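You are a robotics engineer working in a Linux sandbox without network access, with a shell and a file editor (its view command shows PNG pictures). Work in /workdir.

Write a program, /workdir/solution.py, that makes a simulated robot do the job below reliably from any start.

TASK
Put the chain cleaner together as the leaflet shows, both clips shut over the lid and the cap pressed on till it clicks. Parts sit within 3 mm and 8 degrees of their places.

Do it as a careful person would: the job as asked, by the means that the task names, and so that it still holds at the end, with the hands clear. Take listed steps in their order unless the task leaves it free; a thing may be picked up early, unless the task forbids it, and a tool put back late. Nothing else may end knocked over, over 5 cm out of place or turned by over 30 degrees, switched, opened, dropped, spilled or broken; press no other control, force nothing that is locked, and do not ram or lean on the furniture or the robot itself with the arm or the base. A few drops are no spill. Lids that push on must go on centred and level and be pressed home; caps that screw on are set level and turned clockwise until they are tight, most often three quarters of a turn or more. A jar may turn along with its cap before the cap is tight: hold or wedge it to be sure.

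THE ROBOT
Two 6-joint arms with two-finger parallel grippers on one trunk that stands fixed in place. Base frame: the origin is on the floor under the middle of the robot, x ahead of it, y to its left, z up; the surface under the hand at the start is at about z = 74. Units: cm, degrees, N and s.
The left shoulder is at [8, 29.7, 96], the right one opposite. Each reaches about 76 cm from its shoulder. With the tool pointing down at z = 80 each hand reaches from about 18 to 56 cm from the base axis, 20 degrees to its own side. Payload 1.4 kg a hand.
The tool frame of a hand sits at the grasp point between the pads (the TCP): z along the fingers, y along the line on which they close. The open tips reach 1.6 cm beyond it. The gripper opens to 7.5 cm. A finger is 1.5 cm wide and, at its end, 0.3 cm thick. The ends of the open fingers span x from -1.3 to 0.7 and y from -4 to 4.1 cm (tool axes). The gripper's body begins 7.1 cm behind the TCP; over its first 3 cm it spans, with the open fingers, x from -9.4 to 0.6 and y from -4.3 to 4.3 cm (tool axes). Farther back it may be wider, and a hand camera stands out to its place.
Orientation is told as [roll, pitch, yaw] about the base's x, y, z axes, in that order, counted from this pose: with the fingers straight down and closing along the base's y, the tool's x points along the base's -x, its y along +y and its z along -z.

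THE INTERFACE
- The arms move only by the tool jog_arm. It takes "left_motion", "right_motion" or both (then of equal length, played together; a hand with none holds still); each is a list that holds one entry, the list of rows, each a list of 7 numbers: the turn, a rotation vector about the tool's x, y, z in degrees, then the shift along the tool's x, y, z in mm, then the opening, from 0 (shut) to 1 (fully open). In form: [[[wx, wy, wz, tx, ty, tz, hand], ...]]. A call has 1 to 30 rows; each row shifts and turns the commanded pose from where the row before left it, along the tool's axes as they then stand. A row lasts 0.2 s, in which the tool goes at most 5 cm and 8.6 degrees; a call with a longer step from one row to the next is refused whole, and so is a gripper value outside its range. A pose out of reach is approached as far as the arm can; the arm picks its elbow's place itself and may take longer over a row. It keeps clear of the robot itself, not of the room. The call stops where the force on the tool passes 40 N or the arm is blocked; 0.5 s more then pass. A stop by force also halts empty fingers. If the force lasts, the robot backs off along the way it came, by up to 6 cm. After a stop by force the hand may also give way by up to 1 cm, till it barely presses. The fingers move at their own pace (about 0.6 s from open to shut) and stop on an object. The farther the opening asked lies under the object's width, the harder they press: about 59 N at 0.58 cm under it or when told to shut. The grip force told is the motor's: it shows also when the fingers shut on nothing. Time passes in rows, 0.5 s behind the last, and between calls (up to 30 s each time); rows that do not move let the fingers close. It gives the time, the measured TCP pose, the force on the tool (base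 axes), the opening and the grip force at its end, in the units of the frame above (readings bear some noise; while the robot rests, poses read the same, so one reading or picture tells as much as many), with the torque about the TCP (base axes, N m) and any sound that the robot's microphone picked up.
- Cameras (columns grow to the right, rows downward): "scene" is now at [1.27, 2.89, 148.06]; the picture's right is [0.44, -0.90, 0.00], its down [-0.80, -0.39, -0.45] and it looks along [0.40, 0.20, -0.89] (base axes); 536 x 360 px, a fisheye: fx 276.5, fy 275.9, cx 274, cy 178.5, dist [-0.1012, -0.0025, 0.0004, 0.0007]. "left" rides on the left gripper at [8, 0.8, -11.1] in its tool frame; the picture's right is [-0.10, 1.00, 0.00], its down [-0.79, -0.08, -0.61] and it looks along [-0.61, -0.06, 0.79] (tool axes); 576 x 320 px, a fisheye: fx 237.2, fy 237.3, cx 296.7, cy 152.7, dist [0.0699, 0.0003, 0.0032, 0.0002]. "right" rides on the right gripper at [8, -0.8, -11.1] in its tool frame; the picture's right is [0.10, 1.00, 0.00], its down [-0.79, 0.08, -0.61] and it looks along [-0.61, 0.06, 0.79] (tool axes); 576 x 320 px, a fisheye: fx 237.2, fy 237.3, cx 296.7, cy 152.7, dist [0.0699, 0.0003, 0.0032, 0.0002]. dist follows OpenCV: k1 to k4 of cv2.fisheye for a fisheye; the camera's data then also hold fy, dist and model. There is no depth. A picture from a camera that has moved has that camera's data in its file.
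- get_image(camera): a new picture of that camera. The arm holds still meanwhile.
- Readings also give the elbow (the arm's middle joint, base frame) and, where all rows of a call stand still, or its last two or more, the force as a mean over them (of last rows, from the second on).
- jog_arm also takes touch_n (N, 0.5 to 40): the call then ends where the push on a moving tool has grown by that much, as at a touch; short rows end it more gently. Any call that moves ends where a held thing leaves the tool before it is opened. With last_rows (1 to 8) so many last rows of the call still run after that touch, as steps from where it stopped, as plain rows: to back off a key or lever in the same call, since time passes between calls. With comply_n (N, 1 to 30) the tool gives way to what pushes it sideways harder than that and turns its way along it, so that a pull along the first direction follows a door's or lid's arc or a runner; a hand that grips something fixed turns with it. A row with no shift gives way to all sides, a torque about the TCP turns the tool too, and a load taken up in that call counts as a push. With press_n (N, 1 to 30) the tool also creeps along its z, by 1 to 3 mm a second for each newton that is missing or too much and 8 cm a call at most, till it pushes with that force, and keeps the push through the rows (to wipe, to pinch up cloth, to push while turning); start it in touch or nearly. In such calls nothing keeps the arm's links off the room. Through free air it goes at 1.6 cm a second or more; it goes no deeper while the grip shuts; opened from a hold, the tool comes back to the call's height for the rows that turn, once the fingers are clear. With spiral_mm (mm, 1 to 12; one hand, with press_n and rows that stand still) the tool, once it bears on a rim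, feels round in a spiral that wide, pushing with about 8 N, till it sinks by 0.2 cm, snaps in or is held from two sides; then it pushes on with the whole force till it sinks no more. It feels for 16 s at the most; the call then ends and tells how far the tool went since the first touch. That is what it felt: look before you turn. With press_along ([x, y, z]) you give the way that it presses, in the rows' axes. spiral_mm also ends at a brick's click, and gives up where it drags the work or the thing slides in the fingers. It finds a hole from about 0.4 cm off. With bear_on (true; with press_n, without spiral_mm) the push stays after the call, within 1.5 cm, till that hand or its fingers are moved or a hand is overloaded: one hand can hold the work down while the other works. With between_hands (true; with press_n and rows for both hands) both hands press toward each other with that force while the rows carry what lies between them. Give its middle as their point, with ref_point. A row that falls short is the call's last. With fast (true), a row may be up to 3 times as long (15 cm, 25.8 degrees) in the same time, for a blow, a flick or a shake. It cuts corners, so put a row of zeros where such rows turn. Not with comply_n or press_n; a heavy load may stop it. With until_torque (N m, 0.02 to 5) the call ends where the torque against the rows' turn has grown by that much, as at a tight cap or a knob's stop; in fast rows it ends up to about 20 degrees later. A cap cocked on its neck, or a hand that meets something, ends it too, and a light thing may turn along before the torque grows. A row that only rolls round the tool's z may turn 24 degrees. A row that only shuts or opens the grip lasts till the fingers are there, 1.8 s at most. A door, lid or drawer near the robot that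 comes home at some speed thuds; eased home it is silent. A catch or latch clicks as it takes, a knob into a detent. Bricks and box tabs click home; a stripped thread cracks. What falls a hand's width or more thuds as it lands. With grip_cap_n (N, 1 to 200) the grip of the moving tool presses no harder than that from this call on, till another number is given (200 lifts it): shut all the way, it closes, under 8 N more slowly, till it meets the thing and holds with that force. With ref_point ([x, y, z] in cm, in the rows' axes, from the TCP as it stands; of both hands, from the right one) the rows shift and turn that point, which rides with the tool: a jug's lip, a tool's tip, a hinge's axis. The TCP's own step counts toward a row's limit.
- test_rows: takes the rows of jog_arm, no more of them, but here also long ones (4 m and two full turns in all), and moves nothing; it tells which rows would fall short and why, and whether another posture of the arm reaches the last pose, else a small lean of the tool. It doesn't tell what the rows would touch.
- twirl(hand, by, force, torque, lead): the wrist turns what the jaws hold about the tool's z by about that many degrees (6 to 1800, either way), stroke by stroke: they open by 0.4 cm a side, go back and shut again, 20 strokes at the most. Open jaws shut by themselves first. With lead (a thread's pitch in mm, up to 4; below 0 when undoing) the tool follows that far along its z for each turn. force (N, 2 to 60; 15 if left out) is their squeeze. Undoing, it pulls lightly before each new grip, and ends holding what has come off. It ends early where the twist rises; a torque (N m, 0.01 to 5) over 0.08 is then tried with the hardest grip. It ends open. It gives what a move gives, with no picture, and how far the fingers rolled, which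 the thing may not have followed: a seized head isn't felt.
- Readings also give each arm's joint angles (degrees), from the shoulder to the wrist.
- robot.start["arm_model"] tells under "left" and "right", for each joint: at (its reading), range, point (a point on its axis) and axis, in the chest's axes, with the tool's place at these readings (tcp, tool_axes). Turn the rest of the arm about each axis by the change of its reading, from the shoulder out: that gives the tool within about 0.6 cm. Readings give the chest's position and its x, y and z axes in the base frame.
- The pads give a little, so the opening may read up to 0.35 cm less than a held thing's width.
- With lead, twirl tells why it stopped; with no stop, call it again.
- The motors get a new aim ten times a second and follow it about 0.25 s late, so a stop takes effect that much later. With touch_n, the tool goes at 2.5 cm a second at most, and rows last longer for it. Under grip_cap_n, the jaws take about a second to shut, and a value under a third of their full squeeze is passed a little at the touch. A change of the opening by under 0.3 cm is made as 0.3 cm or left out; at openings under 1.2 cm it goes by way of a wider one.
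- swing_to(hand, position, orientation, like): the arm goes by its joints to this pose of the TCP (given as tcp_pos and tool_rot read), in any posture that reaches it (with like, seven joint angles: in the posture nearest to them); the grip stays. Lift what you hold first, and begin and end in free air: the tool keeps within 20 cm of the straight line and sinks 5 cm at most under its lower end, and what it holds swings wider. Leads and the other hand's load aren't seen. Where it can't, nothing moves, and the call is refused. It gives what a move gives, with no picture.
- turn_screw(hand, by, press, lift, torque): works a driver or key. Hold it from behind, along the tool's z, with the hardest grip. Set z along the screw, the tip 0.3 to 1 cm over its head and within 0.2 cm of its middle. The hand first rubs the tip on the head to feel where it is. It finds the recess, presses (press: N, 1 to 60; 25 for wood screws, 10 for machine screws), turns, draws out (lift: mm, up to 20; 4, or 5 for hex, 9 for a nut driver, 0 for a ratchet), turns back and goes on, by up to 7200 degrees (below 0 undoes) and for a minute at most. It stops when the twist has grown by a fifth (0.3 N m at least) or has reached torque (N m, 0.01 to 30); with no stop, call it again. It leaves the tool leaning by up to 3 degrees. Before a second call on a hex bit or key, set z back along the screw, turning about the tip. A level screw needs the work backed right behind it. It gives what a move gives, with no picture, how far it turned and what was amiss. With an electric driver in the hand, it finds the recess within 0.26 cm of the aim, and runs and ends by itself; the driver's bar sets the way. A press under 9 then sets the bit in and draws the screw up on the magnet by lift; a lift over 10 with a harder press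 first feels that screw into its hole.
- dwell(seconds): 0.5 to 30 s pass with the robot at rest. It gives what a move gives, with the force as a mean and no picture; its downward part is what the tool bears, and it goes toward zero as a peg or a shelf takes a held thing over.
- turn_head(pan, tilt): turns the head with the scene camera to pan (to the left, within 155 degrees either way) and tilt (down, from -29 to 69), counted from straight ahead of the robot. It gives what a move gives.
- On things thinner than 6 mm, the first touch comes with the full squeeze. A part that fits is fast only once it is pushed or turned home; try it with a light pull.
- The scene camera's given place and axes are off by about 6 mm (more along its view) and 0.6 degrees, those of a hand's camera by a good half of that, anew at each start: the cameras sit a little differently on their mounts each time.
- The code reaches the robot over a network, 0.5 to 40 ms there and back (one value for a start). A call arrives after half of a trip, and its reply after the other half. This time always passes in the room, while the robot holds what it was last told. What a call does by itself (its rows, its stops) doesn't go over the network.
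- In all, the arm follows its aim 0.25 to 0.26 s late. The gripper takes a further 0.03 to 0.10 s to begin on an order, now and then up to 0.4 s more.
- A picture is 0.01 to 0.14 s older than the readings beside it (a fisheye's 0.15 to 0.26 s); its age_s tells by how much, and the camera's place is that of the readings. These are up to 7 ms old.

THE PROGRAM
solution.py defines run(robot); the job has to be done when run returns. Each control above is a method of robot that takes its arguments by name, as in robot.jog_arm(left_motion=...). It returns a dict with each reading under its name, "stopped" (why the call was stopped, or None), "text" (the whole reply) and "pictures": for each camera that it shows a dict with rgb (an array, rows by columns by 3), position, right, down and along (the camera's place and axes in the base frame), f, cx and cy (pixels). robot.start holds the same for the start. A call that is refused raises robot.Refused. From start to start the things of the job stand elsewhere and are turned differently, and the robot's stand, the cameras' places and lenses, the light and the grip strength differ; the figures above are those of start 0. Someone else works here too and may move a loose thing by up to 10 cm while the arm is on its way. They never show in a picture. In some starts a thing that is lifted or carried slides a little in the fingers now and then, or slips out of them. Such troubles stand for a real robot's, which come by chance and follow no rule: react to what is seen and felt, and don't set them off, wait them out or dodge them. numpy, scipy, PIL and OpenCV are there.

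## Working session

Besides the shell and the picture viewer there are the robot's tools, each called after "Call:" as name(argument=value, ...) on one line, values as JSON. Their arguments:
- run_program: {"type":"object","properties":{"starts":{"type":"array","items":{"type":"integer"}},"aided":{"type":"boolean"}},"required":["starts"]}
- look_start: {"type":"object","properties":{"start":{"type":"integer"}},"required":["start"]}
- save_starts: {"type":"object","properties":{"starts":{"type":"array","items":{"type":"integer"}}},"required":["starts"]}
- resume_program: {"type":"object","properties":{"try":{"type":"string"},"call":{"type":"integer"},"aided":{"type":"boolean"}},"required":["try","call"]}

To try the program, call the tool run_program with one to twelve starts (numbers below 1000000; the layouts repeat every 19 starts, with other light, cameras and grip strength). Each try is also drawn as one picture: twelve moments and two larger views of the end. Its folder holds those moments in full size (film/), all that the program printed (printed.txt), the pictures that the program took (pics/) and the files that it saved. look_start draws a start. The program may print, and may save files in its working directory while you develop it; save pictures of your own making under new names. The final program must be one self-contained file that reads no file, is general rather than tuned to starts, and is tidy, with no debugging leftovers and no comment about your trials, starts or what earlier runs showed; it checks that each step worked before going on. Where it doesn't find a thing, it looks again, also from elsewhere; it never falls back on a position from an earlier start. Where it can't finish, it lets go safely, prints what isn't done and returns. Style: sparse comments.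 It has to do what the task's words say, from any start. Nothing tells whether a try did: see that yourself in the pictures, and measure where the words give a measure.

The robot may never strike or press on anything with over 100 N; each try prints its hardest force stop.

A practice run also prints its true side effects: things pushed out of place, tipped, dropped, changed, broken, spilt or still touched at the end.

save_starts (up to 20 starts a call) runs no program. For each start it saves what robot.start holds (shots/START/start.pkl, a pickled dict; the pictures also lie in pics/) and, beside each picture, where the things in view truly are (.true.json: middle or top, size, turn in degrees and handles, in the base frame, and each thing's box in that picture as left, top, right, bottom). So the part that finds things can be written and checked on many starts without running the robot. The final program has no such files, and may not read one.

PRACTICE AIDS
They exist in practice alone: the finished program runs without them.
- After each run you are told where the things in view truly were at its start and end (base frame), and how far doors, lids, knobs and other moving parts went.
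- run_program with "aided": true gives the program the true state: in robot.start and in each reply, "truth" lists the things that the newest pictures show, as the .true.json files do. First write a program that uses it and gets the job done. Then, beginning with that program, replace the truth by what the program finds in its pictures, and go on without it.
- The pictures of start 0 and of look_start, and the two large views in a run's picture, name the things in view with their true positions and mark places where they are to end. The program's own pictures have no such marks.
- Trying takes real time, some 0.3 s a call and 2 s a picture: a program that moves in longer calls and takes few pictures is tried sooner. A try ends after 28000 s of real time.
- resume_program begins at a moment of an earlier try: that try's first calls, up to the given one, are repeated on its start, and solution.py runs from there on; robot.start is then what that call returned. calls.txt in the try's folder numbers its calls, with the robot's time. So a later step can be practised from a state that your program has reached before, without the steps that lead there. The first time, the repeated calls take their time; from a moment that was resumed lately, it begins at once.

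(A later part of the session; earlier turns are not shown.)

```bash
cd /workdir && cat src/a_base.py src/b_shapes.py src/c_models.py
```

```text
"""Assembles the chain cleaner.

Models of the parts are fitted to edges in the pictures. One Kalman filter holds the
places of the parts together with the errors of the arms and cameras. The left hand
does the work; the right one watches from the side and fetches what lies on its side.
Lengths are in cm, angles in degrees unless a name says otherwise.
"""
from itertools import islice

import cv2
import numpy as np
from scipy import ndimage, special
from scipy.spatial import ConvexHull
from scipy.spatial.transform import Rotation

TABLE = 74.0
HANDS = ("left", "right")
DOWN = np.diag([-1.0, 1.0, -1.0])


class Failed(Exception):
    """A step did not work."""


def unit(v):
    return v / (np.linalg.norm(v, axis=-1, keepdims=True) + 1e-12)


def rot(rotvec):
    return cv2.Rodrigues(np.asarray(rotvec, float))[0]


def rotvec(R):
    return Rotation.from_matrix(R).as_rotvec()


def pose(R=None, p=(0, 0, 0)):
    T = np.eye(4)
    if R is not None:
        T[:3, :3] = R
    T[:3, 3] = p
    return T


def shift(x=0.0, y=0.0, z=0.0):
    return pose(None, (x, y, z))


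def turn(x=0.0, y=0.0, z=0.0):
    return pose(rot(np.radians([x, y, z])))


def inv(T):
    return pose(T[:3, :3].T, -T[:3, :3].T @ T[:3, 3])


def apply(T, p):
    return p @ T[:3, :3].T + T[:3, 3]


def twist(v):
    return pose(rot(v[3:]), v[:3])


def adjoint(T):
    R, (x, y, z) = T[:3, :3], T[:3, 3]
    A = np.zeros((6, 6))
    A[:3, :3] = A[3:, 3:] = R
    A[:3, 3:] = np.array([[0, -z, y], [z, 0, -x], [-y, x, 0]]) @ R
    return A


def yaw_of(T):
    return np.degrees(np.arctan2(-T[0, 1], T[1, 1]))


def tilt_of(T):
    return np.degrees(np.arccos(min(1.0, abs(T[2, 2]))))


def wrap(angle, period=360.0):
    return (angle + period / 2) % period - period / 2


def sigmoid(x):
    return 1 / (1 + np.exp(-np.clip(x, -30, 30)))


def sample(image, uv):
    uv = np.asarray(uv, np.float32)
    flat = uv.reshape(-1, 2)
    flat = np.pad(flat, ((0, 256 - len(flat) % 256), (0, 0))).reshape(-1, 256, 2)
    out = cv2.remap(image, flat, None, cv2.INTER_LINEAR, borderMode=cv2.BORDER_REPLICATE)
    return out.reshape(-1, *image.shape[2:])[:uv.size // 2].reshape(uv.shape[:-1] + image.shape[2:])


# ---------------------------------------------------------------- shapes

def box(x0, x1, y0, y1, z0, z1):
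    return np.array([[x, y, z] for x in (x0, x1) for y in (y0, y1) for z in (z0, z1)], float)


def lathe(profile, at=(0, 0, 0), axis=2, n=24):
    a = (np.arange(n) + 0.5) * 2 * np.pi / n
    rings = [np.c_[1.004 * r * np.cos(a), 1.004 * r * np.sin(a), np.full(n, h)] for r, h in profile]
    return np.roll(np.concatenate(rings), axis + 1, 1) + at


def tube(inner, outer, height, at, n=20):
    a = np.arange(n + 1) * 2 * np.pi / n
    return [np.array([[r * np.cos(t), r * np.sin(t), z] for r in (inner, outer) for t in a[i:i + 2]
                      for z in (0, height)]) + at for i in range(n)]


class Solid:
    """A union of convex pieces of one colour, with points along its edges."""

    def __init__(self, colour, pieces, keep=None, step=0.17):
        self.colour, self.corners = colour, np.concatenate(pieces)
        planes, edges = [], []
        for v in pieces:
            hull = ConvexHull(v)
            eq = hull.equations
            face = (np.abs(eq[:, None] - eq[None]).max(2) < 1e-5).argmax(1)
            planes.append(eq[np.unique(face)])
            for i, k in np.ndindex(hull.neighbors.shape):
                j = hull.neighbors[i, k]
                if i < j and face[i] != face[j]:
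                    a, b = v[np.delete(hull.simplices[i], k)]
                    n = max(1, round(np.linalg.norm(b - a) / step))
                    along = a + (np.arange(n)[:, None] + 0.5) / n * (b - a)
                    edges.append(np.c_[along, np.tile(np.r_[unit(b - a), eq[i, :3], eq[j, :3]], (n, 1))])
        self.planes = np.concatenate(planes)
        self.starts = np.cumsum([0] + [len(p) for p in planes[:-1]])
        self.centre = (self.corners.min(0) + self.corners.max(0)) / 2
        self.radius = np.linalg.norm(self.corners - self.centre, axis=1).max()
        edges = np.concatenate(edges)
        mix = np.linspace(0, 1, 7)[:, None, None, None]
        cloud = np.concatenate([self.corners, edges[:, :3]] + [(mix * v + (1 - mix) * v[:, None]).reshape(-1, 3) for v in pieces])
        self.cloud = cloud[np.unique(np.rint(cloud / (0.3 + 0.05 * self.radius)), axis=0, return_index=True)[1]]
        p, _, n1, n2 = np.split(edges, 4, 1)
        real = np.ones(len(p), bool) if keep is None else keep(p)
        for a, b in ((n1, n2), (n2, n1)):
            real &= self.distance(p + 0.01 * unit(b - a * (a * b).sum(1, keepdims=True)) - 0.002 * a) > 0
        self.points, self.tangents, self.n1, self.n2 = np.split(edges[real], 4, 1)

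    def distance(self, p):
        return np.maximum.reduceat(p @ self.planes[:, :3].T + self.planes[:, 3], self.starts, 1).min(1)

    def hit(self, eye, rays):
        """How far along each ray the solid begins, in lengths of that ray."""
        out = np.full(len(rays), np.inf)
        near = np.linalg.norm(np.cross(unit(rays), self.centre - eye), axis=1) < self.radius
        if near.any():
            slope = rays[near] @ self.planes[:, :3].T + 1e-12
            t = -(self.planes[:, :3] @ eye + self.planes[:, 3]) / slope
            enter = np.maximum.reduceat(np.where(slope < 0, t, 0), self.starts, 1)
            leave = np.minimum.reduceat(np.where(slope > 0, t, 1e9), self.starts, 1)
            out[near] = np.where(enter < leave, enter, np.inf).min(1)
        return out

    def edges(self, eye, creases=True):
        """Edge points that face the eye: place, outward direction, and whether on an outline."""
        view = self.points - eye
        a, b = (view * self.n1).sum(1), (view * self.n2).sum(1)
        outline = a * b < 0
        k = outline | (creases & (a < 0) & ((self.n1 * self.n2).sum(1) < 0.8))
        out = unit(np.cross(view[k], self.tangents[k]))
        out *= np.where((out * (self.n1 + self.n2)[k]).sum(1) < 0, -1, 1)[:, None]
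        lift = np.where(outline[k, None], out, (self.n1 + self.n2)[k])
        return self.points[k] + 0.004 * lift, out, outline[k]


# The tub's x points to the sponge's end; the cup and the handle's slot are on its -y wall.
RIM = 4.8
NOTCHES = (-5.0, -1.1, 2.8)
CUP = (5.5, -3.27)
SLOT = -4.2
HINGE = (0.8, 2.7, 3.4)


def tub_model():
    pieces = [box(-7.5, 7.5, -2.2, 2.2, 0, 0.3), box(4.68, 5.02, -2.1, 2.1, 0, 3.6)] + tube(0.87, 1.16, 1.38, (*CUP, 0))
    xs = [-7.5] + [x + s * 0.37 for x in NOTCHES for s in (-1, 1)] + [7.5]
    for s in (-1, 1):
        pieces += [box(-7.5, 7.5, s * 1.9, s * 2.2, 0, 3.8), box(s * 7.2, s * 7.5, -2.2, 2.2, 0, 3.71),
                   box(SLOT + s * 0.95, SLOT + s * 1.25, -2.98, -2.1, 0, 2.52),
                   box(SLOT + s * 0.5, SLOT + s * 1.25, -2.98, -2.7, 0, 2.52)]
        pieces += [box(xs[i], xs[i + 1], s * 1.9, s * 2.2, 3.7, RIM) for i in (0, 2, 4, 6)]
        for k in (-1, 1):
            pieces += [box(s * 7.2, s * 7.5, k * 0.74, k * 2.2, 3.6, RIM),
                       box(HINGE[0] + s * 1.17, HINGE[0] + s * 1.44, k * 2.1, k * 2.82, 3.15, 3.6)]
    return [Solid("blue", pieces)]


def finger_model(side):
    def plate(*outline):
        return np.array([[x, side * y, z] for x, z in outline
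                         for y in (np.interp(z, (-5.5, 1.6), (0.34, -0.03)), np.interp(z, (-5.5, -1, 1.6), (2.62, 0.79, 0.33)))])

    pieces = [plate((0.55, 1.6), (-0.53, 1.6), (-3.09, -1), (0.575, -1)), plate((0.575, -1), (-3.09, -1), (-9.4, -5.5), (0.62, -5.5)),
              plate((-5, -2), (-9.6, -3.8), (-9.6, -5.5), (-5, -5.5)), box(-9.6, 0.6, side * 0.34, side * 2.62, -7, -5.5)]
    return [Solid("grey", pieces, keep=lambda p: (p[:, 2] > -5.2) & (p[:, 0] > -3.7))]


def drum(radius, half):
    return lathe([(radius, -half), (radius, half)], axis=1, n=24 if radius > 1 else 16)


def sponge_model(x=0.94, y=1.76):
    return [Solid("yellow", [box(-x, x, -y, y, 0.03, 5.34)])]


AXLE = [drum(0.44, 1.85), drum(0.29, 2.17)]
MODELS = {
    "tub": tub_model(),
    "clip": [Solid("orange", [box(-1.17, 1.17, -0.17, 0.12, -0.16, 2.26), box(-1.17, 1.17, -0.49, 0.6, 2.0, 2.26)])],
    "brush": [Solid("black", [drum(1.64, 0.88)]), Solid("pale", AXLE + [drum(0.75, 0.98)])],
    "paddle": [Solid("yellow", AXLE + [drum(1.64, 0.89)])],
    "sponge": sponge_model(),
    "magnet": [Solid("steel", [lathe([(0.79, 2.05), (0.72, 2.19)])]), Solid("mirror", [lathe([(0.78, 0.02), (0.78, 2.05)])])],
    "cap": [Solid("orange", [lathe([(1.06, 0), (1.06, 1.15), (1.0, 1.26)])])],
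    "handle": [Solid("black", [lathe([(0.79, -4.45), (1.11, -3.86), (1.0, 3.27), (0.76, 3.56)], (0, 0, 1.1), 1),
                               box(-0.43, 0.43, 3.3, 4.2, 0.13, 2.16), box(-0.85, 0.85, 4.13, 4.46, 0.13, 2.26)])],
    "lid": [Solid("clear", [box(-7.8, 7.8, s * 0.7, s * 2.48, 0, 1.08) for s in (-1, 1)] + [box(-7.5, 7.5, -2.19, 2.19, 0.9, 2.81)]),
            Solid("blue", [lathe([(0.65, 2.8), (0.65, 3.66)])])],
    "finger+": finger_model(1),
    "finger-": finger_model(-1),
    "palm": [Solid(None, [box(-9.6, 0.9, -4.5, 4.5, -9, -6), lathe([(3.2, -9), (3.2, -24)], (-4.4, 0, 0), n=10)])],
}
```

```bash
cd /workdir && cat src/d_picture.py src/e_kin.py
```

```text
# ---------------------------------------------------------------- pictures

SHINY = ("steel", "mirror")


class Picture:
    """A fisheye picture, with colours told relative to the table's wood."""

    def __init__(self, data, wood=None):
        self.focal = np.array([data["f"], data["fy"]], float)
        self.middle = np.array([data["cx"], data["cy"]], float) - 0.5
        self.dist = np.array(data["dist"], float)
        self.lens = np.zeros(4)
        axes = np.array([data["right"], data["down"], data["along"]]).T
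        self.given = pose(Rotation.from_matrix(axes).as_matrix(), data["position"])
        self.rgb = cv2.GaussianBlur(data["rgb"].astype(np.float32), (0, 0), 0.6)
        self.size = np.array(self.rgb.shape[1::-1])
        log = np.log(self.rgb + 6)
        tone = np.dstack([log[..., 0] - log[..., 1], log[..., 2] - log[..., 1], log.mean(2)])
        self.wood = self.find_wood(tone, wood)
        self.red, self.blue, self.light = np.moveaxis(tone - self.wood, 2, 0)
        self.maps = {}

    def find_wood(self, tone, known):
        uv = np.mgrid[:self.size[0]:4, :self.size[1]:4].reshape(2, -1).T
        spot = on_plane(self.given, self.ray(uv), TABLE)
        uv = uv[(np.linalg.norm(spot[:, :2] - (43, 10), axis=1) < 22) & self.shows(uv)]
        tones = tone[uv[:, 1], uv[:, 0]]
        if known is None:
            tones = tones[tones[:, 0] - tones[:, 1] > 0.15]
        else:
            tones = tones[np.abs(tones[:, :2] - known[:2]).max(1) < 0.12]
        if len(tones) < 200:
            return np.array([0.24, -0.36, 4.5], np.float32) if known is None else known
        wood = np.median(tones, 0)
        return wood if known is None else np.r_[known[:2], wood[2]]

    def project(self, p, lens=None):
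        lens = self.lens if lens is None else lens
        r = np.hypot(p[..., 0], p[..., 1]) + 1e-9
        t = np.arctan2(r, p[..., 2])
        return p[..., :2] * (t * self.stretch(t, lens) / r)[..., None] * self.focal + self.middle + lens[2:]

    def stretch(self, t, lens):
        k, u = self.dist, t * t
        return 1 + lens[0] + u * (k[0] + lens[1] + u * (k[1] + u * (k[2] + u * k[3])))

    def ray(self, uv):
        m = (np.asarray(uv, float) - self.middle - self.lens[2:]) / self.focal
        d = np.linalg.norm(m, axis=-1) + 1e-9
        t = d
        for _ in range(8):
            t = np.minimum(d / self.stretch(t, self.lens), 1.6)
        return np.concatenate([m * (np.sin(t) / d)[..., None], np.cos(t)[..., None]], -1)

    def shows(self, uv, border=3):
        inside = ((uv >= border) & (uv < self.size - border - 1)).all(-1)
        return inside & (np.linalg.norm(uv - self.middle, axis=-1) < 255)

    def likeness(self, colour):
        if colour not in self.maps:
            self.maps[colour] = self.classify(colour).astype(np.float32)
        return self.maps[colour]

    def classify(self, colour):
        red, blue, light = self.red, self.blue, self.light
        cool = blue - red

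        def over(value, limit, soft):
            return sigmoid((value - limit) / soft)

        if colour == "blue":
            return over(cool, 0.85, 0.1)
        if colour == "clear":
            return over(cool, 0.42, 0.06) * over(-cool, -1.5, 0.1) * over(light, -0.45, 0.1)
        if colour == "yellow":
            return over(-blue - 1.5 * red, 0.2, 0.04) * over(-red - 0.05 * blue, -0.08, 0.025) * over(-blue, 0.03, 0.03)
        if colour == "orange":
            return over(red, 0.17, 0.03) * over(-blue, -0.1, 0.05)
        if colour == "wood":
            return over(-np.abs(red + 0.6 * blue), -0.1, 0.02) * over(-np.abs(blue), -0.2, 0.03) * over(light, -0.9, 0.1)
        if colour == "table":
            red, blue = (cv2.GaussianBlur(m, (0, 0), 1.2) for m in (red, blue))
            return over(-np.abs(red + 0.3 * blue), -0.045, 0.008) * over(-np.abs(blue + 0.02), -0.09, 0.01)
        if colour in SHINY:
            near = [cv2.medianBlur(np.uint8(np.clip(128 + 100 * m, 0, 255)), 31) / 100 - 1.28 for m in (cool, light)]
            if colour == "steel":
                return over(cool - np.minimum(near[0], 0.08), 0.13, 0.03) * over(-cool, -0.95, 0.08) * over(light, -0.8, 0.1)
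            return over(near[1] - light, 0.1, 0.04) * over(-np.abs(cool + 0.15), -0.28, 0.04) * over(light, -1.2, 0.1)
        neutral = over(cool, 0.13, 0.05) * over(-cool, -0.9, 0.08)
        if colour == "black":
            return np.maximum(neutral, over(-np.abs(cool), -0.9, 0.08) * over(-light, 1.0, 0.1)) * over(-light, 0.3, 0.1)
        if colour == "pale":
            return neutral * over(light, -0.55, 0.1)
        if colour == "paper":
            return over(cool, 0.25, 0.05) * over(light, 0.3, 0.05)
        return neutral * over(cool, 0.22, 0.05) * over(-light, -0.3, 0.1)

    def find_edges(self, uv, normal, reach, colour, outline):
        """The best edge within reach along each normal: its offset and a weight."""
        s = np.arange(-reach - 2, reach + 2.01, 0.5)
        path = uv[:, None] + s[None, :, None] * normal[:, None]
        rgb, like = sample(self.rgb, path), sample(self.likeness(colour), path)
        step, hue = rgb[:, 5:-3] - rgb[:, 3:-5], unit(rgb[:, 4:-4] + 5)
        before, after, s = like[:, :-8], like[:, 8:], s[4:-4]
        if colour in SHINY:
            fits = np.ones_like(before)
        else:
            fits = np.where(outline[:, None], before * (1 - 0.85 * after), before * after)
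            step -= 0.6 * outline[:, None, None] * hue * (step * hue).sum(2, keepdims=True)
        g = np.linalg.norm(step, axis=2)
        score = np.zeros_like(g)
        score[:, 1:-1] = (g[:, 1:-1] >= g[:, 2:]) & (g[:, 1:-1] > g[:, :-2])
        score *= fits * g * g / (g * g + 40)
        i = np.arange(len(uv))
        j = (score * np.sqrt(g) * np.exp(-0.7 * (s / reach) ** 2)).argmax(1).clip(1, len(s) - 2)
        a, b, c = g[i, j - 1], g[i, j], g[i, j + 1]
        return s[j] + 0.25 * np.clip((a - c) / (a - 2 * b + c - 1e-6), -1, 1), score[i, j] * (score[i, j] > 0.12)


def on_plane(camera, rays, z):
    d = rays @ camera[:3, :3].T
    return camera[:3, 3] + d * ((z - camera[2, 3]) / np.minimum(d[..., 2:], -1e-3))


# ---------------------------------------------------------------- arms

JOINTS = [0, 1, 3, 4, 5, 6]


class Kinematics:
    def __init__(self, start, hand):
        model = start["arm_model"][hand]
        chest = np.array(start["chest position"])
        self.at = np.array(model["at"])[JOINTS]
        self.low, self.high = np.array(model["range"], float)[JOINTS].T
        self.points = np.array(model["point"])[JOINTS] + chest
        self.axes = unit(np.array(model["axis"])[JOINTS])
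        self.tool = pose(Rotation.from_matrix(np.array(model["tool_axes"]).T).as_matrix(), model["tcp"] + chest)
        self.square = np.array([0, 0, 90, 0, 90, 0.0])
        axes, points, tool = self.chain(self.square)
        wrist = np.array([points[4, 0], points[0, 1], points[5, 2]])
        self.foot, self.shoulder = points[0, :2], points[1, ::2] - (points[0, 0], 0)
        self.links = np.diff(np.r_[points[1:4], [wrist]][:, ::2], axis=0) @ (1, -1j)
        self.wrist, self.level = apply(inv(tool), wrist), tool[:3, :3]
        self.signs = np.sign(axes.sum(1))

    def chain(self, q):
        T, axes, points = np.eye(4), [], []
        for a, p, angle in zip(self.axes, self.points, np.radians(q - self.at)):
            axes.append(T[:3, :3] @ a)
            points.append(apply(T, p))
            R = rot(a * angle)
            T = T @ pose(R, p - R @ p)
        return np.array(axes), np.array(points), T @ self.tool

    def forward(self, q):
        return self.chain(q)[2]

    def jacobian(self, q, about=None):
        """Motion of a point (the TCP if none is given) and turn in radians, for each joint's degree."""
        axes, points, T = self.chain(q)
        about = T[:3, 3] if about is None else about
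        return np.r_[np.cross(axes, about - points).T, axes.T] * np.pi / 180

    def gravity(self, q):
        axes, p, T = self.chain(q)
        masses = ((1.3, (p[1] + p[2]) / 2), (1.0, (p[2] + p[3]) / 2), (0.45, (p[3] + p[4]) / 2),
                  (0.4, p[5]), (0.8, apply(T, np.array([-3.5, 0, -11]))))
        moment = [sum(m * (c - p[j]) for m, c in masses[max(j - 1, 0):]) for j in range(6)]
        return (np.cross(moment, (0, 0, -0.0981)) * axes).sum(1)

    def inverse(self, T, margin=0.0):
        """The elbow-up joint angles for a pose, or None."""
        wrist = apply(T, self.wrist)
        dx, dy = wrist[:2] - self.foot
        azimuth = np.arctan2(dy, dx)
        R = rot((0, 0, -azimuth)) @ T[:3, :3] @ self.level.T
        pitch, side, roll = np.arctan2(-R[2, 0], R[0, 0]), np.arcsin(R[1, 0].clip(-1, 1)), np.arctan2(-R[1, 2], R[1, 1])
        goal = (np.array([np.hypot(dx, dy), wrist[2]]) - self.shoulder) @ (1, -1j) - self.links[2] * np.exp(1j * pitch)
        (a, b), d = np.abs(self.links[:2]), abs(goal)
        if not abs(a - b) + 1 < d < (a + b) * np.cos(np.radians(4 + margin)):
            return None
        upper = a * np.exp(1j * (np.angle(goal) - np.arccos((a * a + d * d - b * b) / (2 * a * d))))
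        lean, fore = np.angle(upper / self.links[0]), np.angle((goal - upper) / self.links[1])
        q = self.square + self.signs * wrap(np.degrees([azimuth, lean, fore - lean, pitch - fore, side, roll]))
        return q if ((q > self.low + margin) & (q < self.high - margin)).all() else None

    def read(self, reply, hand):
        """Joint angles, sharpened with the finer reading of the tool's place."""
        q = np.array(reply[hand + "_joint angles"])[JOINTS]
        R = Rotation.from_euler("xyz", reply[hand + "_tool_rot"], degrees=True).as_matrix() @ DOWN
        T = self.forward(q)
        weight = np.repeat([1 / 0.006, 1 / np.radians(0.03)], 3)
        J = self.jacobian(q) * weight[:, None]
        miss = np.r_[reply[hand + "_tcp_pos"] - T[:3, 3], rotvec(R @ T[:3, :3].T)] * weight
        return q + np.linalg.solve(J.T @ J + np.eye(6) / 0.03 ** 2, J.T @ miss)
```

```bash
cd /workdir && cat src/g_world.py src/h_rig.py
```

```text
# ---------------------------------------------------------------- what is where

KINDS = {"tub": "tub", "magnet": "magnet", "sponge": "sponge", "brush 1": "brush", "paddle": "paddle",
         "brush 2": "brush", "handle": "handle", "lid": "lid", "cap": "cap"}
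REST = {"brush": 1.65, "paddle": 1.65}
PERIOD = {"tub": 360, "handle": 360, "magnet": 0, "cap": 0}
PLAY = np.array([0.12, 0.1, 0.1, 0.2, 0.15, 0.15])


def spread(x, y, z, roll, pitch, yaw):
    return np.r_[x, y, z, np.radians([roll, pitch, yaw])]


def clip_pose(side, angle):
    return shift(HINGE[0], side * HINGE[1], HINGE[2]) @ turn(z=90 - 90 * side) @ turn(x=-angle)


class Thing:
    def __init__(self, kind):
        self.kind, self.parent, self.T, self.last = kind, None, None, None
        self.pads = self.width = None
        self.rest = REST.get(kind, 0.0)
        self.shape(MODELS[kind])

    def shape(self, solids):
        self.solids = [(solid, np.eye(4)) for solid in solids]

    def on_table(self, x, y, yaw):
        return shift(x, y, TABLE + self.rest) @ turn(z=yaw)

    def cloud(self):
        return np.concatenate([apply(local, solid.cloud) for solid, local in self.solids])


class World:
    """Kalman filter over the errors of arms and cameras and the poses of the things."""

    def __init__(self, arms):
        self.arms, self.things = arms, {name: Thing(kind) for name, kind in KINDS.items()}
        self.mounts, self.wood, self.clips = {}, {}, {}
        lens = np.array([0.004, 0.002, 0.6, 0.6])
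        blocks = {("mount", "scene"): spread(0.6, 0.6, 0.9, 0.6, 0.6, 0.6), ("lens", "scene"): lens}
        for hand in HANDS:
            blocks["arm", hand] = np.r_[[2.0] * 6, 0.1, 0.15, 0.5, 0.08, 0.03, 0.03, 0.06, 0.06, 0.05]
            blocks["play", hand], blocks["lens", hand] = PLAY, lens
            blocks["base", hand] = spread(0.3, 0.3, 0.3, 0.4, 0.6, 0.2)
            blocks["mount", hand] = spread(0.35, 0.35, 0.5, 0.4, 0.4, 0.4)
        blocks.update({name: np.zeros(6) for name in self.things})
        ends = np.cumsum([len(b) for b in blocks.values()])
        self.slot = {key: slice(end - len(b), end) for (key, b), end in zip(blocks.items(), ends)}
        self.P = np.diag(np.concatenate(list(blocks.values())) ** 2)
        self.x = np.zeros(len(self.P))
        for hand in HANDS:
            self.x[self.slot["arm", hand]][9:] = (-0.35, -0.05, -0.03, -0.15, -0.17, -0.1)
        self.set_clips({1: 80, -1: 80})

    def set_clips(self, angles):
        self.clips.update(angles)
        self.things["tub"].solids[1:] = [(MODELS["clip"][0], clip_pose(s, a)) for s, a in self.clips.items()]

    def factors(self, hand, q, lag):
        return np.c_[np.eye(6), np.diag(self.arms[hand].kin.gravity(q))[:, 1:4], np.diag(lag.clip(-2.5, 2.5))]

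    def joint_error(self, hand, q, lag, x=None):
        x = self.x if x is None else x
        return self.factors(hand, q, lag) @ x[self.slot["arm", hand]] + x[self.slot["play", hand]]

    def base(self, hand, x=None):
        foot = shift(*self.arms[hand].kin.foot, 92)
        return foot @ twist((self.x if x is None else x)[self.slot["base", hand]]) @ inv(foot), foot

    def frame(self, name, x=None):
        """Pose of a hand or a thing, and how the state moves it."""
        x = self.x if x is None else x
        if name is None:
            return np.eye(4), np.zeros((6, len(x)))
        if name in self.things:
            thing = self.things[name]
            T, J = self.frame(thing.parent, x)
            T = T @ thing.T @ twist(x[self.slot[name]])
            J[:, self.slot[name]] = adjoint(T)
            return T, J
        arm = self.arms[name]
        A = self.factors(name, arm.q, arm.aim - arm.q)
        q = arm.q + A @ x[self.slot["arm", name]] + x[self.slot["play", name]]
        base, foot = self.base(name, x)
        J = np.zeros((6, len(x)))
        J[:, self.slot["play", name]] = arm.kin.jacobian(q, np.zeros(3))
        J[:, self.slot["arm", name]] = J[:, self.slot["play", name]] @ A
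        J[:, self.slot["base", name]] = adjoint(foot)
        return base @ arm.kin.forward(q), J

    def pose(self, name):
        return self.frame(name)[0]

    def known(self, name):
        return name not in self.things or self.things[name].T is not None and self.known(self.things[name].parent)

    def root(self, name):
        """The hand or the loose thing that a thing rides with."""
        while name in self.things and self.things[name].parent is not None:
            name = self.things[name].parent
        return name

    def camera(self, picture, x=None):
        x = self.x if x is None else x
        name = picture.camera
        T, J = self.frame(None if name == "scene" else name, x)
        T = T @ (picture.given if name == "scene" else self.mounts[name]) @ twist(x[self.slot["mount", name]])
        J[:, self.slot["mount", name]] = adjoint(T)
        picture.lens = x[self.slot["lens", name]]
        return T, J

    def picture(self, camera, data):
        picture = Picture(data, self.wood.get(camera))
        picture.camera = camera
        self.wood.setdefault(camera, picture.wood)
        if camera in HANDS and camera not in self.mounts:
            self.mounts[camera] = inv(self.arms[camera].kin.forward(self.arms[camera].q)) @ picture.given
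        return picture

    def fade(self, key, keep, sigma):
        s = self.slot[key]
        self.x[s] *= keep
        self.P[s] *= keep[:, None]
        self.P[:, s] *= keep
        self.P[s, s] += np.diag(sigma ** 2)

    def arm_moved(self, hand, travel, steered):
        keep = np.exp(-0.07 * np.minimum(steered, 1) - travel / 15)
        self.fade(("play", hand), keep, PLAY * np.sqrt(1 - keep ** 2))

    def loosen(self, name, sigma, axes=np.eye(4)):
        A = adjoint(axes) * sigma
        self.P[self.slot[name], self.slot[name]] += A @ A.T

    def put(self, name, parent, T, sigma):
        self.things[name].parent, self.things[name].T = parent, T
        self.fade(name, np.zeros(6), sigma)

    def hand_over(self, name, parent, symmetry=np.eye(4)):
        """Lets a thing ride with another parent, from where it is now."""
        (T, J), (B, JB) = self.frame(name), self.frame(parent)
        T = T @ symmetry
        F = np.eye(len(self.x))
        F[self.slot[name]] = adjoint(inv(T)) @ (J - JB)
        self.P = F @ self.P @ F.T
        self.things[name].parent, self.things[name].T = parent, inv(B) @ T

    def bodies(self, x=None):
        """Every solid whose place is known: owner, solid, pose and Jacobian."""
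        out = []
        for name, thing in self.things.items():
            if self.known(name):
                T, J = self.frame(name, x)
                out += [(name, solid, T @ local, J) for solid, local in thing.solids]
        for hand, arm in self.arms.items():
            T, J = self.frame(hand, x)
            out += [(hand, MODELS[part][0], T @ shift(y=side * arm.width / 2), J)
                    for part, side in (("finger+", 1), ("finger-", -1), ("palm", 0))]
        return out

    @staticmethod
    def visible(picture, camera, bodies, k, creases=True):
        """Edge points of body k in view: place, outward direction, whether against another colour."""
        _, solid, T, _ = bodies[k]
        eye = camera[:3, 3]
        p, out, outline = solid.edges(apply(inv(T), eye), creases and solid.colour in ("blue", "grey"))
        spacing = 0.17 * picture.focal[0] / np.linalg.norm(apply(T, solid.centre) - eye)
        keep = picture.shows(picture.project(apply(inv(camera) @ T, p)))
        keep &= np.arange(len(p)) % max(1, int(2 / spacing)) == 0
        p, out, outline = p[keep], out[keep], outline[keep]
        gap = 0.17 * 2 / spacing
        rays = np.concatenate([apply(T, p + d * out) - eye for d in (0, gap, -gap)])
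        hidden, same = np.zeros(len(p), bool), np.zeros(len(p), bool)
        for j, (_, other, B, _) in enumerate(bodies):
            t = other.hit(apply(inv(B), eye), rays @ B[:3, :3]).reshape(3, -1)
            if other.colour == "clear" and j != k:
                hidden |= (t[0] < 1) & (solid.colour != "blue") | (np.isinf(t[1]) != np.isinf(t[2]))
                continue
            hidden |= (t[0] < 1) | (t[1] < 0.98) | ((t[2] < 0.98) & (j != k))
            if other.colour == solid.colour or other.colour in SHINY and solid.colour in SHINY:
                same |= np.isfinite(t[1])
        hidden |= same & (solid.colour not in ("blue", "grey", "yellow") or not creases)
        return p[~hidden], out[~hidden], (outline & ~same)[~hidden]

    @staticmethod
    def image_of(picture, T, p, out):
        uv = picture.project(apply(T, p))
        return uv, unit(picture.project(apply(T, p + 0.01 * out)) - uv)

    @staticmethod
    def match(picture, camera, mine, others, window, on_wood=False):
        """Slides the silhouette of some bodies over the colours. Gives score, shift and share in view."""
        corners = np.concatenate([picture.project(apply(inv(camera) @ T, solid.corners)) for _, solid, T, _ in mine])
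        low, high = corners.min(0), corners.max(0)
        if (high < 0).any() or (low > picture.size).any() or (high - low).max() > 600:
            return 0.0, np.zeros(2), 0.0
        step = max(0.7, np.sqrt(np.prod(high - low + 1) / 1100))
        n = int(np.ceil(window / step))
        wide = np.dstack(np.meshgrid(*[np.arange(a - (n + 4) * step, b + (n + 5) * step, step) for a, b in zip(low, high)]))
        grid = wide[n:len(wide) - n, n:wide.shape[1] - n]
        rays = picture.ray(grid.reshape(-1, 2)) @ camera[:3, :3].T
        depth = np.array([solid.hit(apply(inv(T), camera[:3, 3]), rays @ T[:3, :3]) for _, solid, T, _ in mine + others])
        depth = depth.reshape(-1, *grid.shape[:2])
        whole, shown = np.isfinite(depth[:len(mine)]).any(0), picture.shows(grid)
        inside = [whole & shown & (depth.argmin(0) == k) for k in range(len(mine))]
        ring = ndimage.binary_dilation(whole, iterations=4) & ~ndimage.binary_dilation(whole) & shown
        for (_, solid, _, _), d in zip(others, depth[len(mine):]):
            if on_wood or solid.colour in (None, mine[0][1].colour):
                ring &= np.isinf(d)
        if np.sum(inside) < 8:
            return 0.0, np.zeros(2), 0.0

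        def total(colour, mask):
            return cv2.matchTemplate(sample(picture.likeness(colour), wide), np.float32(mask), cv2.TM_CCORR)

        fill = sum(total(b[1].colour, mask) for b, mask in zip(mine, inside)) / np.sum(inside)
        around = total("wood" if on_wood else mine[0][1].colour, ring) / max(ring.sum(), 1)
        score = fill * (around if on_wood else 1 - around)
        d = np.mgrid[-n:n + 1, -n:n + 1]
        best = np.unravel_index((score * np.exp(-0.04 * (d * d).sum(0) / (n * n + 1))).argmax(), score.shape)
        return float(score[best]), (np.array(best[::-1]) - n) * step, np.sum(inside) / whole.sum()

    def rows(self, picture, view, body, p, normal):
        """Image of edge points, and how the state moves them along their normals."""
        (camera, JC), (_, _, T, J) = view, body
        spot = apply(T, p)
        local = apply(inv(camera), spot)
        uv = picture.project(local)
        pull = np.stack([((picture.project(local + 1e-3 * e) - uv) * normal).sum(1) for e in np.eye(3)], 1) * 1e3
        pull = pull @ camera[:3, :3].T
        rows = np.c_[pull, np.cross(spot, pull)] @ (J - JC)
        for i, e in enumerate(np.eye(4), self.slot["lens", picture.camera].start):
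            rows[:, i] = ((picture.project(local, picture.lens + 1e-3 * e) - uv) * normal).sum(1) * 1e3
        return uv, rows

    def fit(self, picture, names, slide=True):
        """Fits the named things to a picture. Gives the new state, and each one's share of edges found
        (None where it is out of view)."""
        x, seen, offsets = self.x, {}, {}
        view, bodies = self.camera(picture), self.bodies()
        groups = {name: [k for k, b in enumerate(bodies) if b[0] == name and b[1].colour] for name in names}
        for name, which in groups.items():
            centre = np.tile(bodies[which[0]][1].centre, (2, 1))
            rows = self.rows(picture, view, bodies[which[0]], centre, np.eye(2))[1]
            doubt = np.sqrt(np.diag(rows @ self.P @ rows.T).max())
            offsets[name] = np.zeros(2)
            if slide and doubt > 1.5:
                others = [b for b in bodies if b[0] != name and b[1].colour != "clear"]
                score, offset, _ = self.match(picture, view[0], [bodies[k] for k in which], others, min(3 * doubt + 2, 45))
                offsets[name] = offset * (score > 0.3)
        for n, reach in enumerate((5, 4, 3, 2, 1.5, 1.5)):
            view, bodies, found = self.camera(picture, x), self.bodies(x), {}
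            for name, which in groups.items():
                parts = []
                for k in which:
                    if n in (0, 1, 3):
                        seen[k] = self.visible(picture, view[0], bodies, k, creases=n > 2)
                    p, out, outline = seen[k]
                    if len(p):
                        normal = self.image_of(picture, inv(view[0]) @ bodies[k][2], p, out)[1]
                        uv, rows = self.rows(picture, view, bodies[k], p, normal)
                        lead = offsets[name] * (n == 0)
                        miss, weight = picture.find_edges(uv + lead, normal, reach, bodies[k][1].colour, outline)
                        parts.append((rows, miss + normal @ lead, weight, outline, normal, uv))
                if parts:
                    found[name] = [np.concatenate(column) for column in zip(*parts)]
            new, P = self.solve(x, found, reach, trust=n == 0)
            x, step = new, new - x
        share = dict.fromkeys(names)
        for name, (rows, miss, weight, outline, *_) in found.items():
            good = (weight > 0.2) & (np.abs(miss - rows @ step) < 1)
            if outline.sum() > 9:
                share[name] = good[outline].sum() / (outline.sum() + 3)
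        self.found = found  #D
        return x, P, share

    def solve(self, x, found, reach, trust):
        step = np.zeros(len(x))
        for n in range(3):
            H, g = np.zeros_like(self.P), np.zeros(len(x))
            for rows, miss, weight, outline, normal, _ in found.values():
                if n or not trust:
                    weight = weight / (1 + ((miss - rows @ step) / (0.3 * reach)) ** 2) ** (1 + (n > 0))
                weight = weight * np.where(outline, 1, 0.5)
                weight = weight / (0.3 * reach) ** 2 / (1 + weight.sum() / 80)
                # Blur swells or shifts a whole outline; that must not pass for distance.
                bias = np.c_[0.25 * outline, 0.1 * normal]
                B, R = bias * weight[:, None], rows * weight[:, None]
                R -= B @ np.linalg.solve(np.eye(3) + bias.T @ B, B.T @ rows)
                H += R.T @ rows
                g += R.T @ miss
            P = np.linalg.solve(np.eye(len(x)) + self.P @ H, self.P)
            step = self.x - x + P @ (g + H @ (x - self.x))
        return x + step, (P + P.T) / 2

    def accept(self, x, P):
        self.x, self.P = x.copy(), P
        for name, thing in self.things.items():
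            if thing.T is not None:
                thing.T = thing.T @ twist(self.x[self.slot[name]])
            self.x[self.slot[name]] = 0


# ---------------------------------------------------------------- moving and looking

PARK = np.array([-45, -5, 100, 85, 90, 0.0])
OPEN = 7.5
# How far each joint trails its command, moving down (row 0) and up (row 1) in angle.
LAG = np.array([[-0.45, -1.9, -1.0, -1.3, -1.0, -0.8], [0.45, 1.4, 0.9, 1.0, 1.0, 0.8]])


class Stopped(Failed):
    """A move ended early."""


class Arm:
    def __init__(self, start, hand):
        self.kin = Kinematics(start, hand)
        self.q = self.kin.read(start, hand)
        self.aim, self.width, self.opening = self.q.copy(), start[hand + "_gripper_width"], OPEN
        self.lag = LAG.copy()


def between(A, B, step=1.0, angle=4.0):
    r, d = rotvec(A[:3, :3].T @ B[:3, :3]), B[:3, 3] - A[:3, 3]
    n = int(max(np.linalg.norm(d) / step, np.degrees(np.linalg.norm(r)) / angle)) + 1
    return [pose(A[:3, :3] @ rot(r * t), A[:3, 3] + d * t) for t in np.arange(1, n + 1) / n]


def rows_through(poses, opening):
    steps = [inv(a) @ b for a, b in zip(poses, poses[1:])]
    return [[*map(float, np.r_[np.degrees(rotvec(s[:3, :3])), 10 * s[:3, 3]]), opening / OPEN] for s in steps]


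class Rig:
    def __init__(self, robot):
        self.robot = robot
        self.arms = {hand: Arm(robot.start, hand) for hand in HANDS}
        self.world = World(self.arms)
        self.reply, self.still, self.heard = robot.start, True, ""

    def note(self, reply):
        self.reply = reply
        self.heard += " ".join(line for line in reply["text"].split("\n") if "sound" in line)
        for hand, arm in self.arms.items():
            q = arm.kin.read(reply, hand)
            self.world.arm_moved(hand, np.maximum(np.abs(q - arm.q) - 0.06, 0), 0)
            arm.q, arm.width = q, reply[hand + "_gripper_width"]

    def send(self, hand, aims, opening=None, pause=0, **options):
        """Plays joint commands as rows of tool steps."""
        arm = self.arms[hand]
        arm.opening = arm.opening if opening is None else float(np.clip(opening, 0, OPEN))
        aims = np.clip([arm.aim] + list(aims), arm.kin.low + 0.3, arm.kin.high - 0.3)
        poses = [arm.kin.forward(arm.aim)]
        for aim in aims[1:]:
            poses += between(poses[-1], arm.kin.forward(aim), 4.5, 8)
        rows = rows_through(poses + poses[-1:] * pause, arm.opening)
        self.world.arm_moved(hand, 0, np.abs(np.diff(aims, axis=0)).sum(0))
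        arm.aim, self.still = aims[-1], pause >= 2
        for i in range(0, len(rows), 30):
            self.note(self.robot.jog_arm(**{hand + "_motion": [rows[i:i + 30]]}, **options))
            if self.reply["stopped"] or "out of reach" in self.reply["text"]:
                arm.aim, self.still = arm.q.copy(), False
                raise Stopped(f"the {hand} arm stopped: {self.reply['stopped'] or 'out of reach'}")

    def joints(self, hand):
        """True joint angles as far as they are known."""
        arm = self.arms[hand]
        return arm.q + self.world.joint_error(hand, arm.q, arm.aim - arm.q)

    def solve(self, hand, T, margin=0.0):
        """True joint angles for a true pose, or None where the readings could not get there."""
        kin = self.arms[hand].kin
        q = kin.inverse(inv(self.world.base(hand)[0]) @ T, -6)
        if q is None:
            return None
        read = q - self.world.joint_error(hand, q, np.zeros(6))
        free = (read > kin.low + 1.5 + margin) & (read < kin.high - 1.5 - margin)
        return q if free.all() and 23 + 2 * margin < read[2] < 168 - margin and read[0] < 80 - margin else None

    def hindrance(self, hand, path, opening):
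        """Asks what would stop the arm along a path: nothing, the other arm or something else."""
        arm = self.arms[hand]
        path = [path[i] for i in np.unique(np.linspace(0, len(path) - 1, 29).round().astype(int))]
        aims = [arm.aim] + [q - self.world.joint_error(hand, q, np.zeros(6)) + (0.5, 0, 1.5, 0, 0, 0) for q in path]
        try:
            reply = self.robot.test_rows(**{hand + "_motion": [rows_through([arm.kin.forward(q) for q in aims], opening)]})
        except self.robot.Refused:
            return "refused"
        return None if "fall short" not in reply["text"] else "arm" if "the other arm" in reply["text"] else "body"

    def follow(self, hand, path, opening=None, free=True, least=0.1, **options):
        """Leads the true joints along a path. Each command runs ahead by the joint's friction, and
        comes back at the end, so that the joint does not creep on."""
        arm = self.arms[hand]
        at, aim, aims = self.joints(hand), arm.aim.copy(), []
        way, moved = np.zeros(6, int), np.zeros(6, bool)

        def command(q, lag):
            return q - self.world.joint_error(hand, q, lag) + lag

        for q in path:
            go = np.abs(q - at) > least
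            way, at, moved = np.where(go, q > at, way), np.where(go, q, at), moved | go
            aim = np.where(go, command(at, arm.lag[way, np.arange(6)]), aim)
            aims.append(aim)
        self.send(hand, aims + [aim] * 3 + [np.where(moved, command(at, arm.lag.mean(0)), aim)], opening, 1, **options)
        self.still = True
        if free:
            arm.lag[way, np.arange(6)] += 0.25 * moved * np.clip(at - self.joints(hand), -0.6, 0.6)
            arm.lag = np.clip(arm.lag, LAG - 0.9, LAG + 0.9)

    def straight(self, hand, poses, step):
        """Joint angles along straight lines through the poses."""
        poses, goals = poses[:1], poses[1:]
        for goal in goals:
            poses += between(poses[-1], goal, step, 4 * step)
        path = [self.solve(hand, T, -1) for T in poses[1:]]
        if path[-1] is None:
            raise Failed(f"the {hand} hand cannot reach there")
        return [q for q in path if q is not None]

    def line(self, hand, goals, step=0.8, **options):
        self.follow(hand, self.straight(hand, [self.world.pose(hand)] + goals, step), **options)

    def tool_at(self, hand, q):
        return self.world.base(hand)[0] @ self.arms[hand].kin.forward(q)

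    def joint_path(self, hand, goals):
        """Joint angles, a row apart, that ease from goal to goal."""
        kin, path = self.arms[hand].kin, [self.joints(hand)]
        for goal in goals:
            start = path[-1]
            n = int(1.3 * max(len(between(kin.forward(start), kin.forward(goal), 3.0, 7)), np.abs(goal - start).max() / 7)) + 1
            t = np.arange(1, n + 1) / n
            path += list(start + np.outer(t - np.sin(2 * np.pi * t) / (4 * np.pi), goal - start))
        return path[1:]

    def grip(self, hand, opening, force=None):
        options = {} if force is None else {"grip_cap_n": force}
        self.send(hand, [], opening, pause=4 if force is None else 8, **options)

    def turn_head(self, pan, tilt):
        self.note(self.robot.turn_head(pan=pan, tilt=tilt))
        self.still = False

    def look(self, camera):
        if not self.still:
            self.note(self.robot.dwell(seconds=0.5))
            self.still = True
        return self.world.picture(camera, self.robot.get_image(camera=camera)["pictures"][camera])
```

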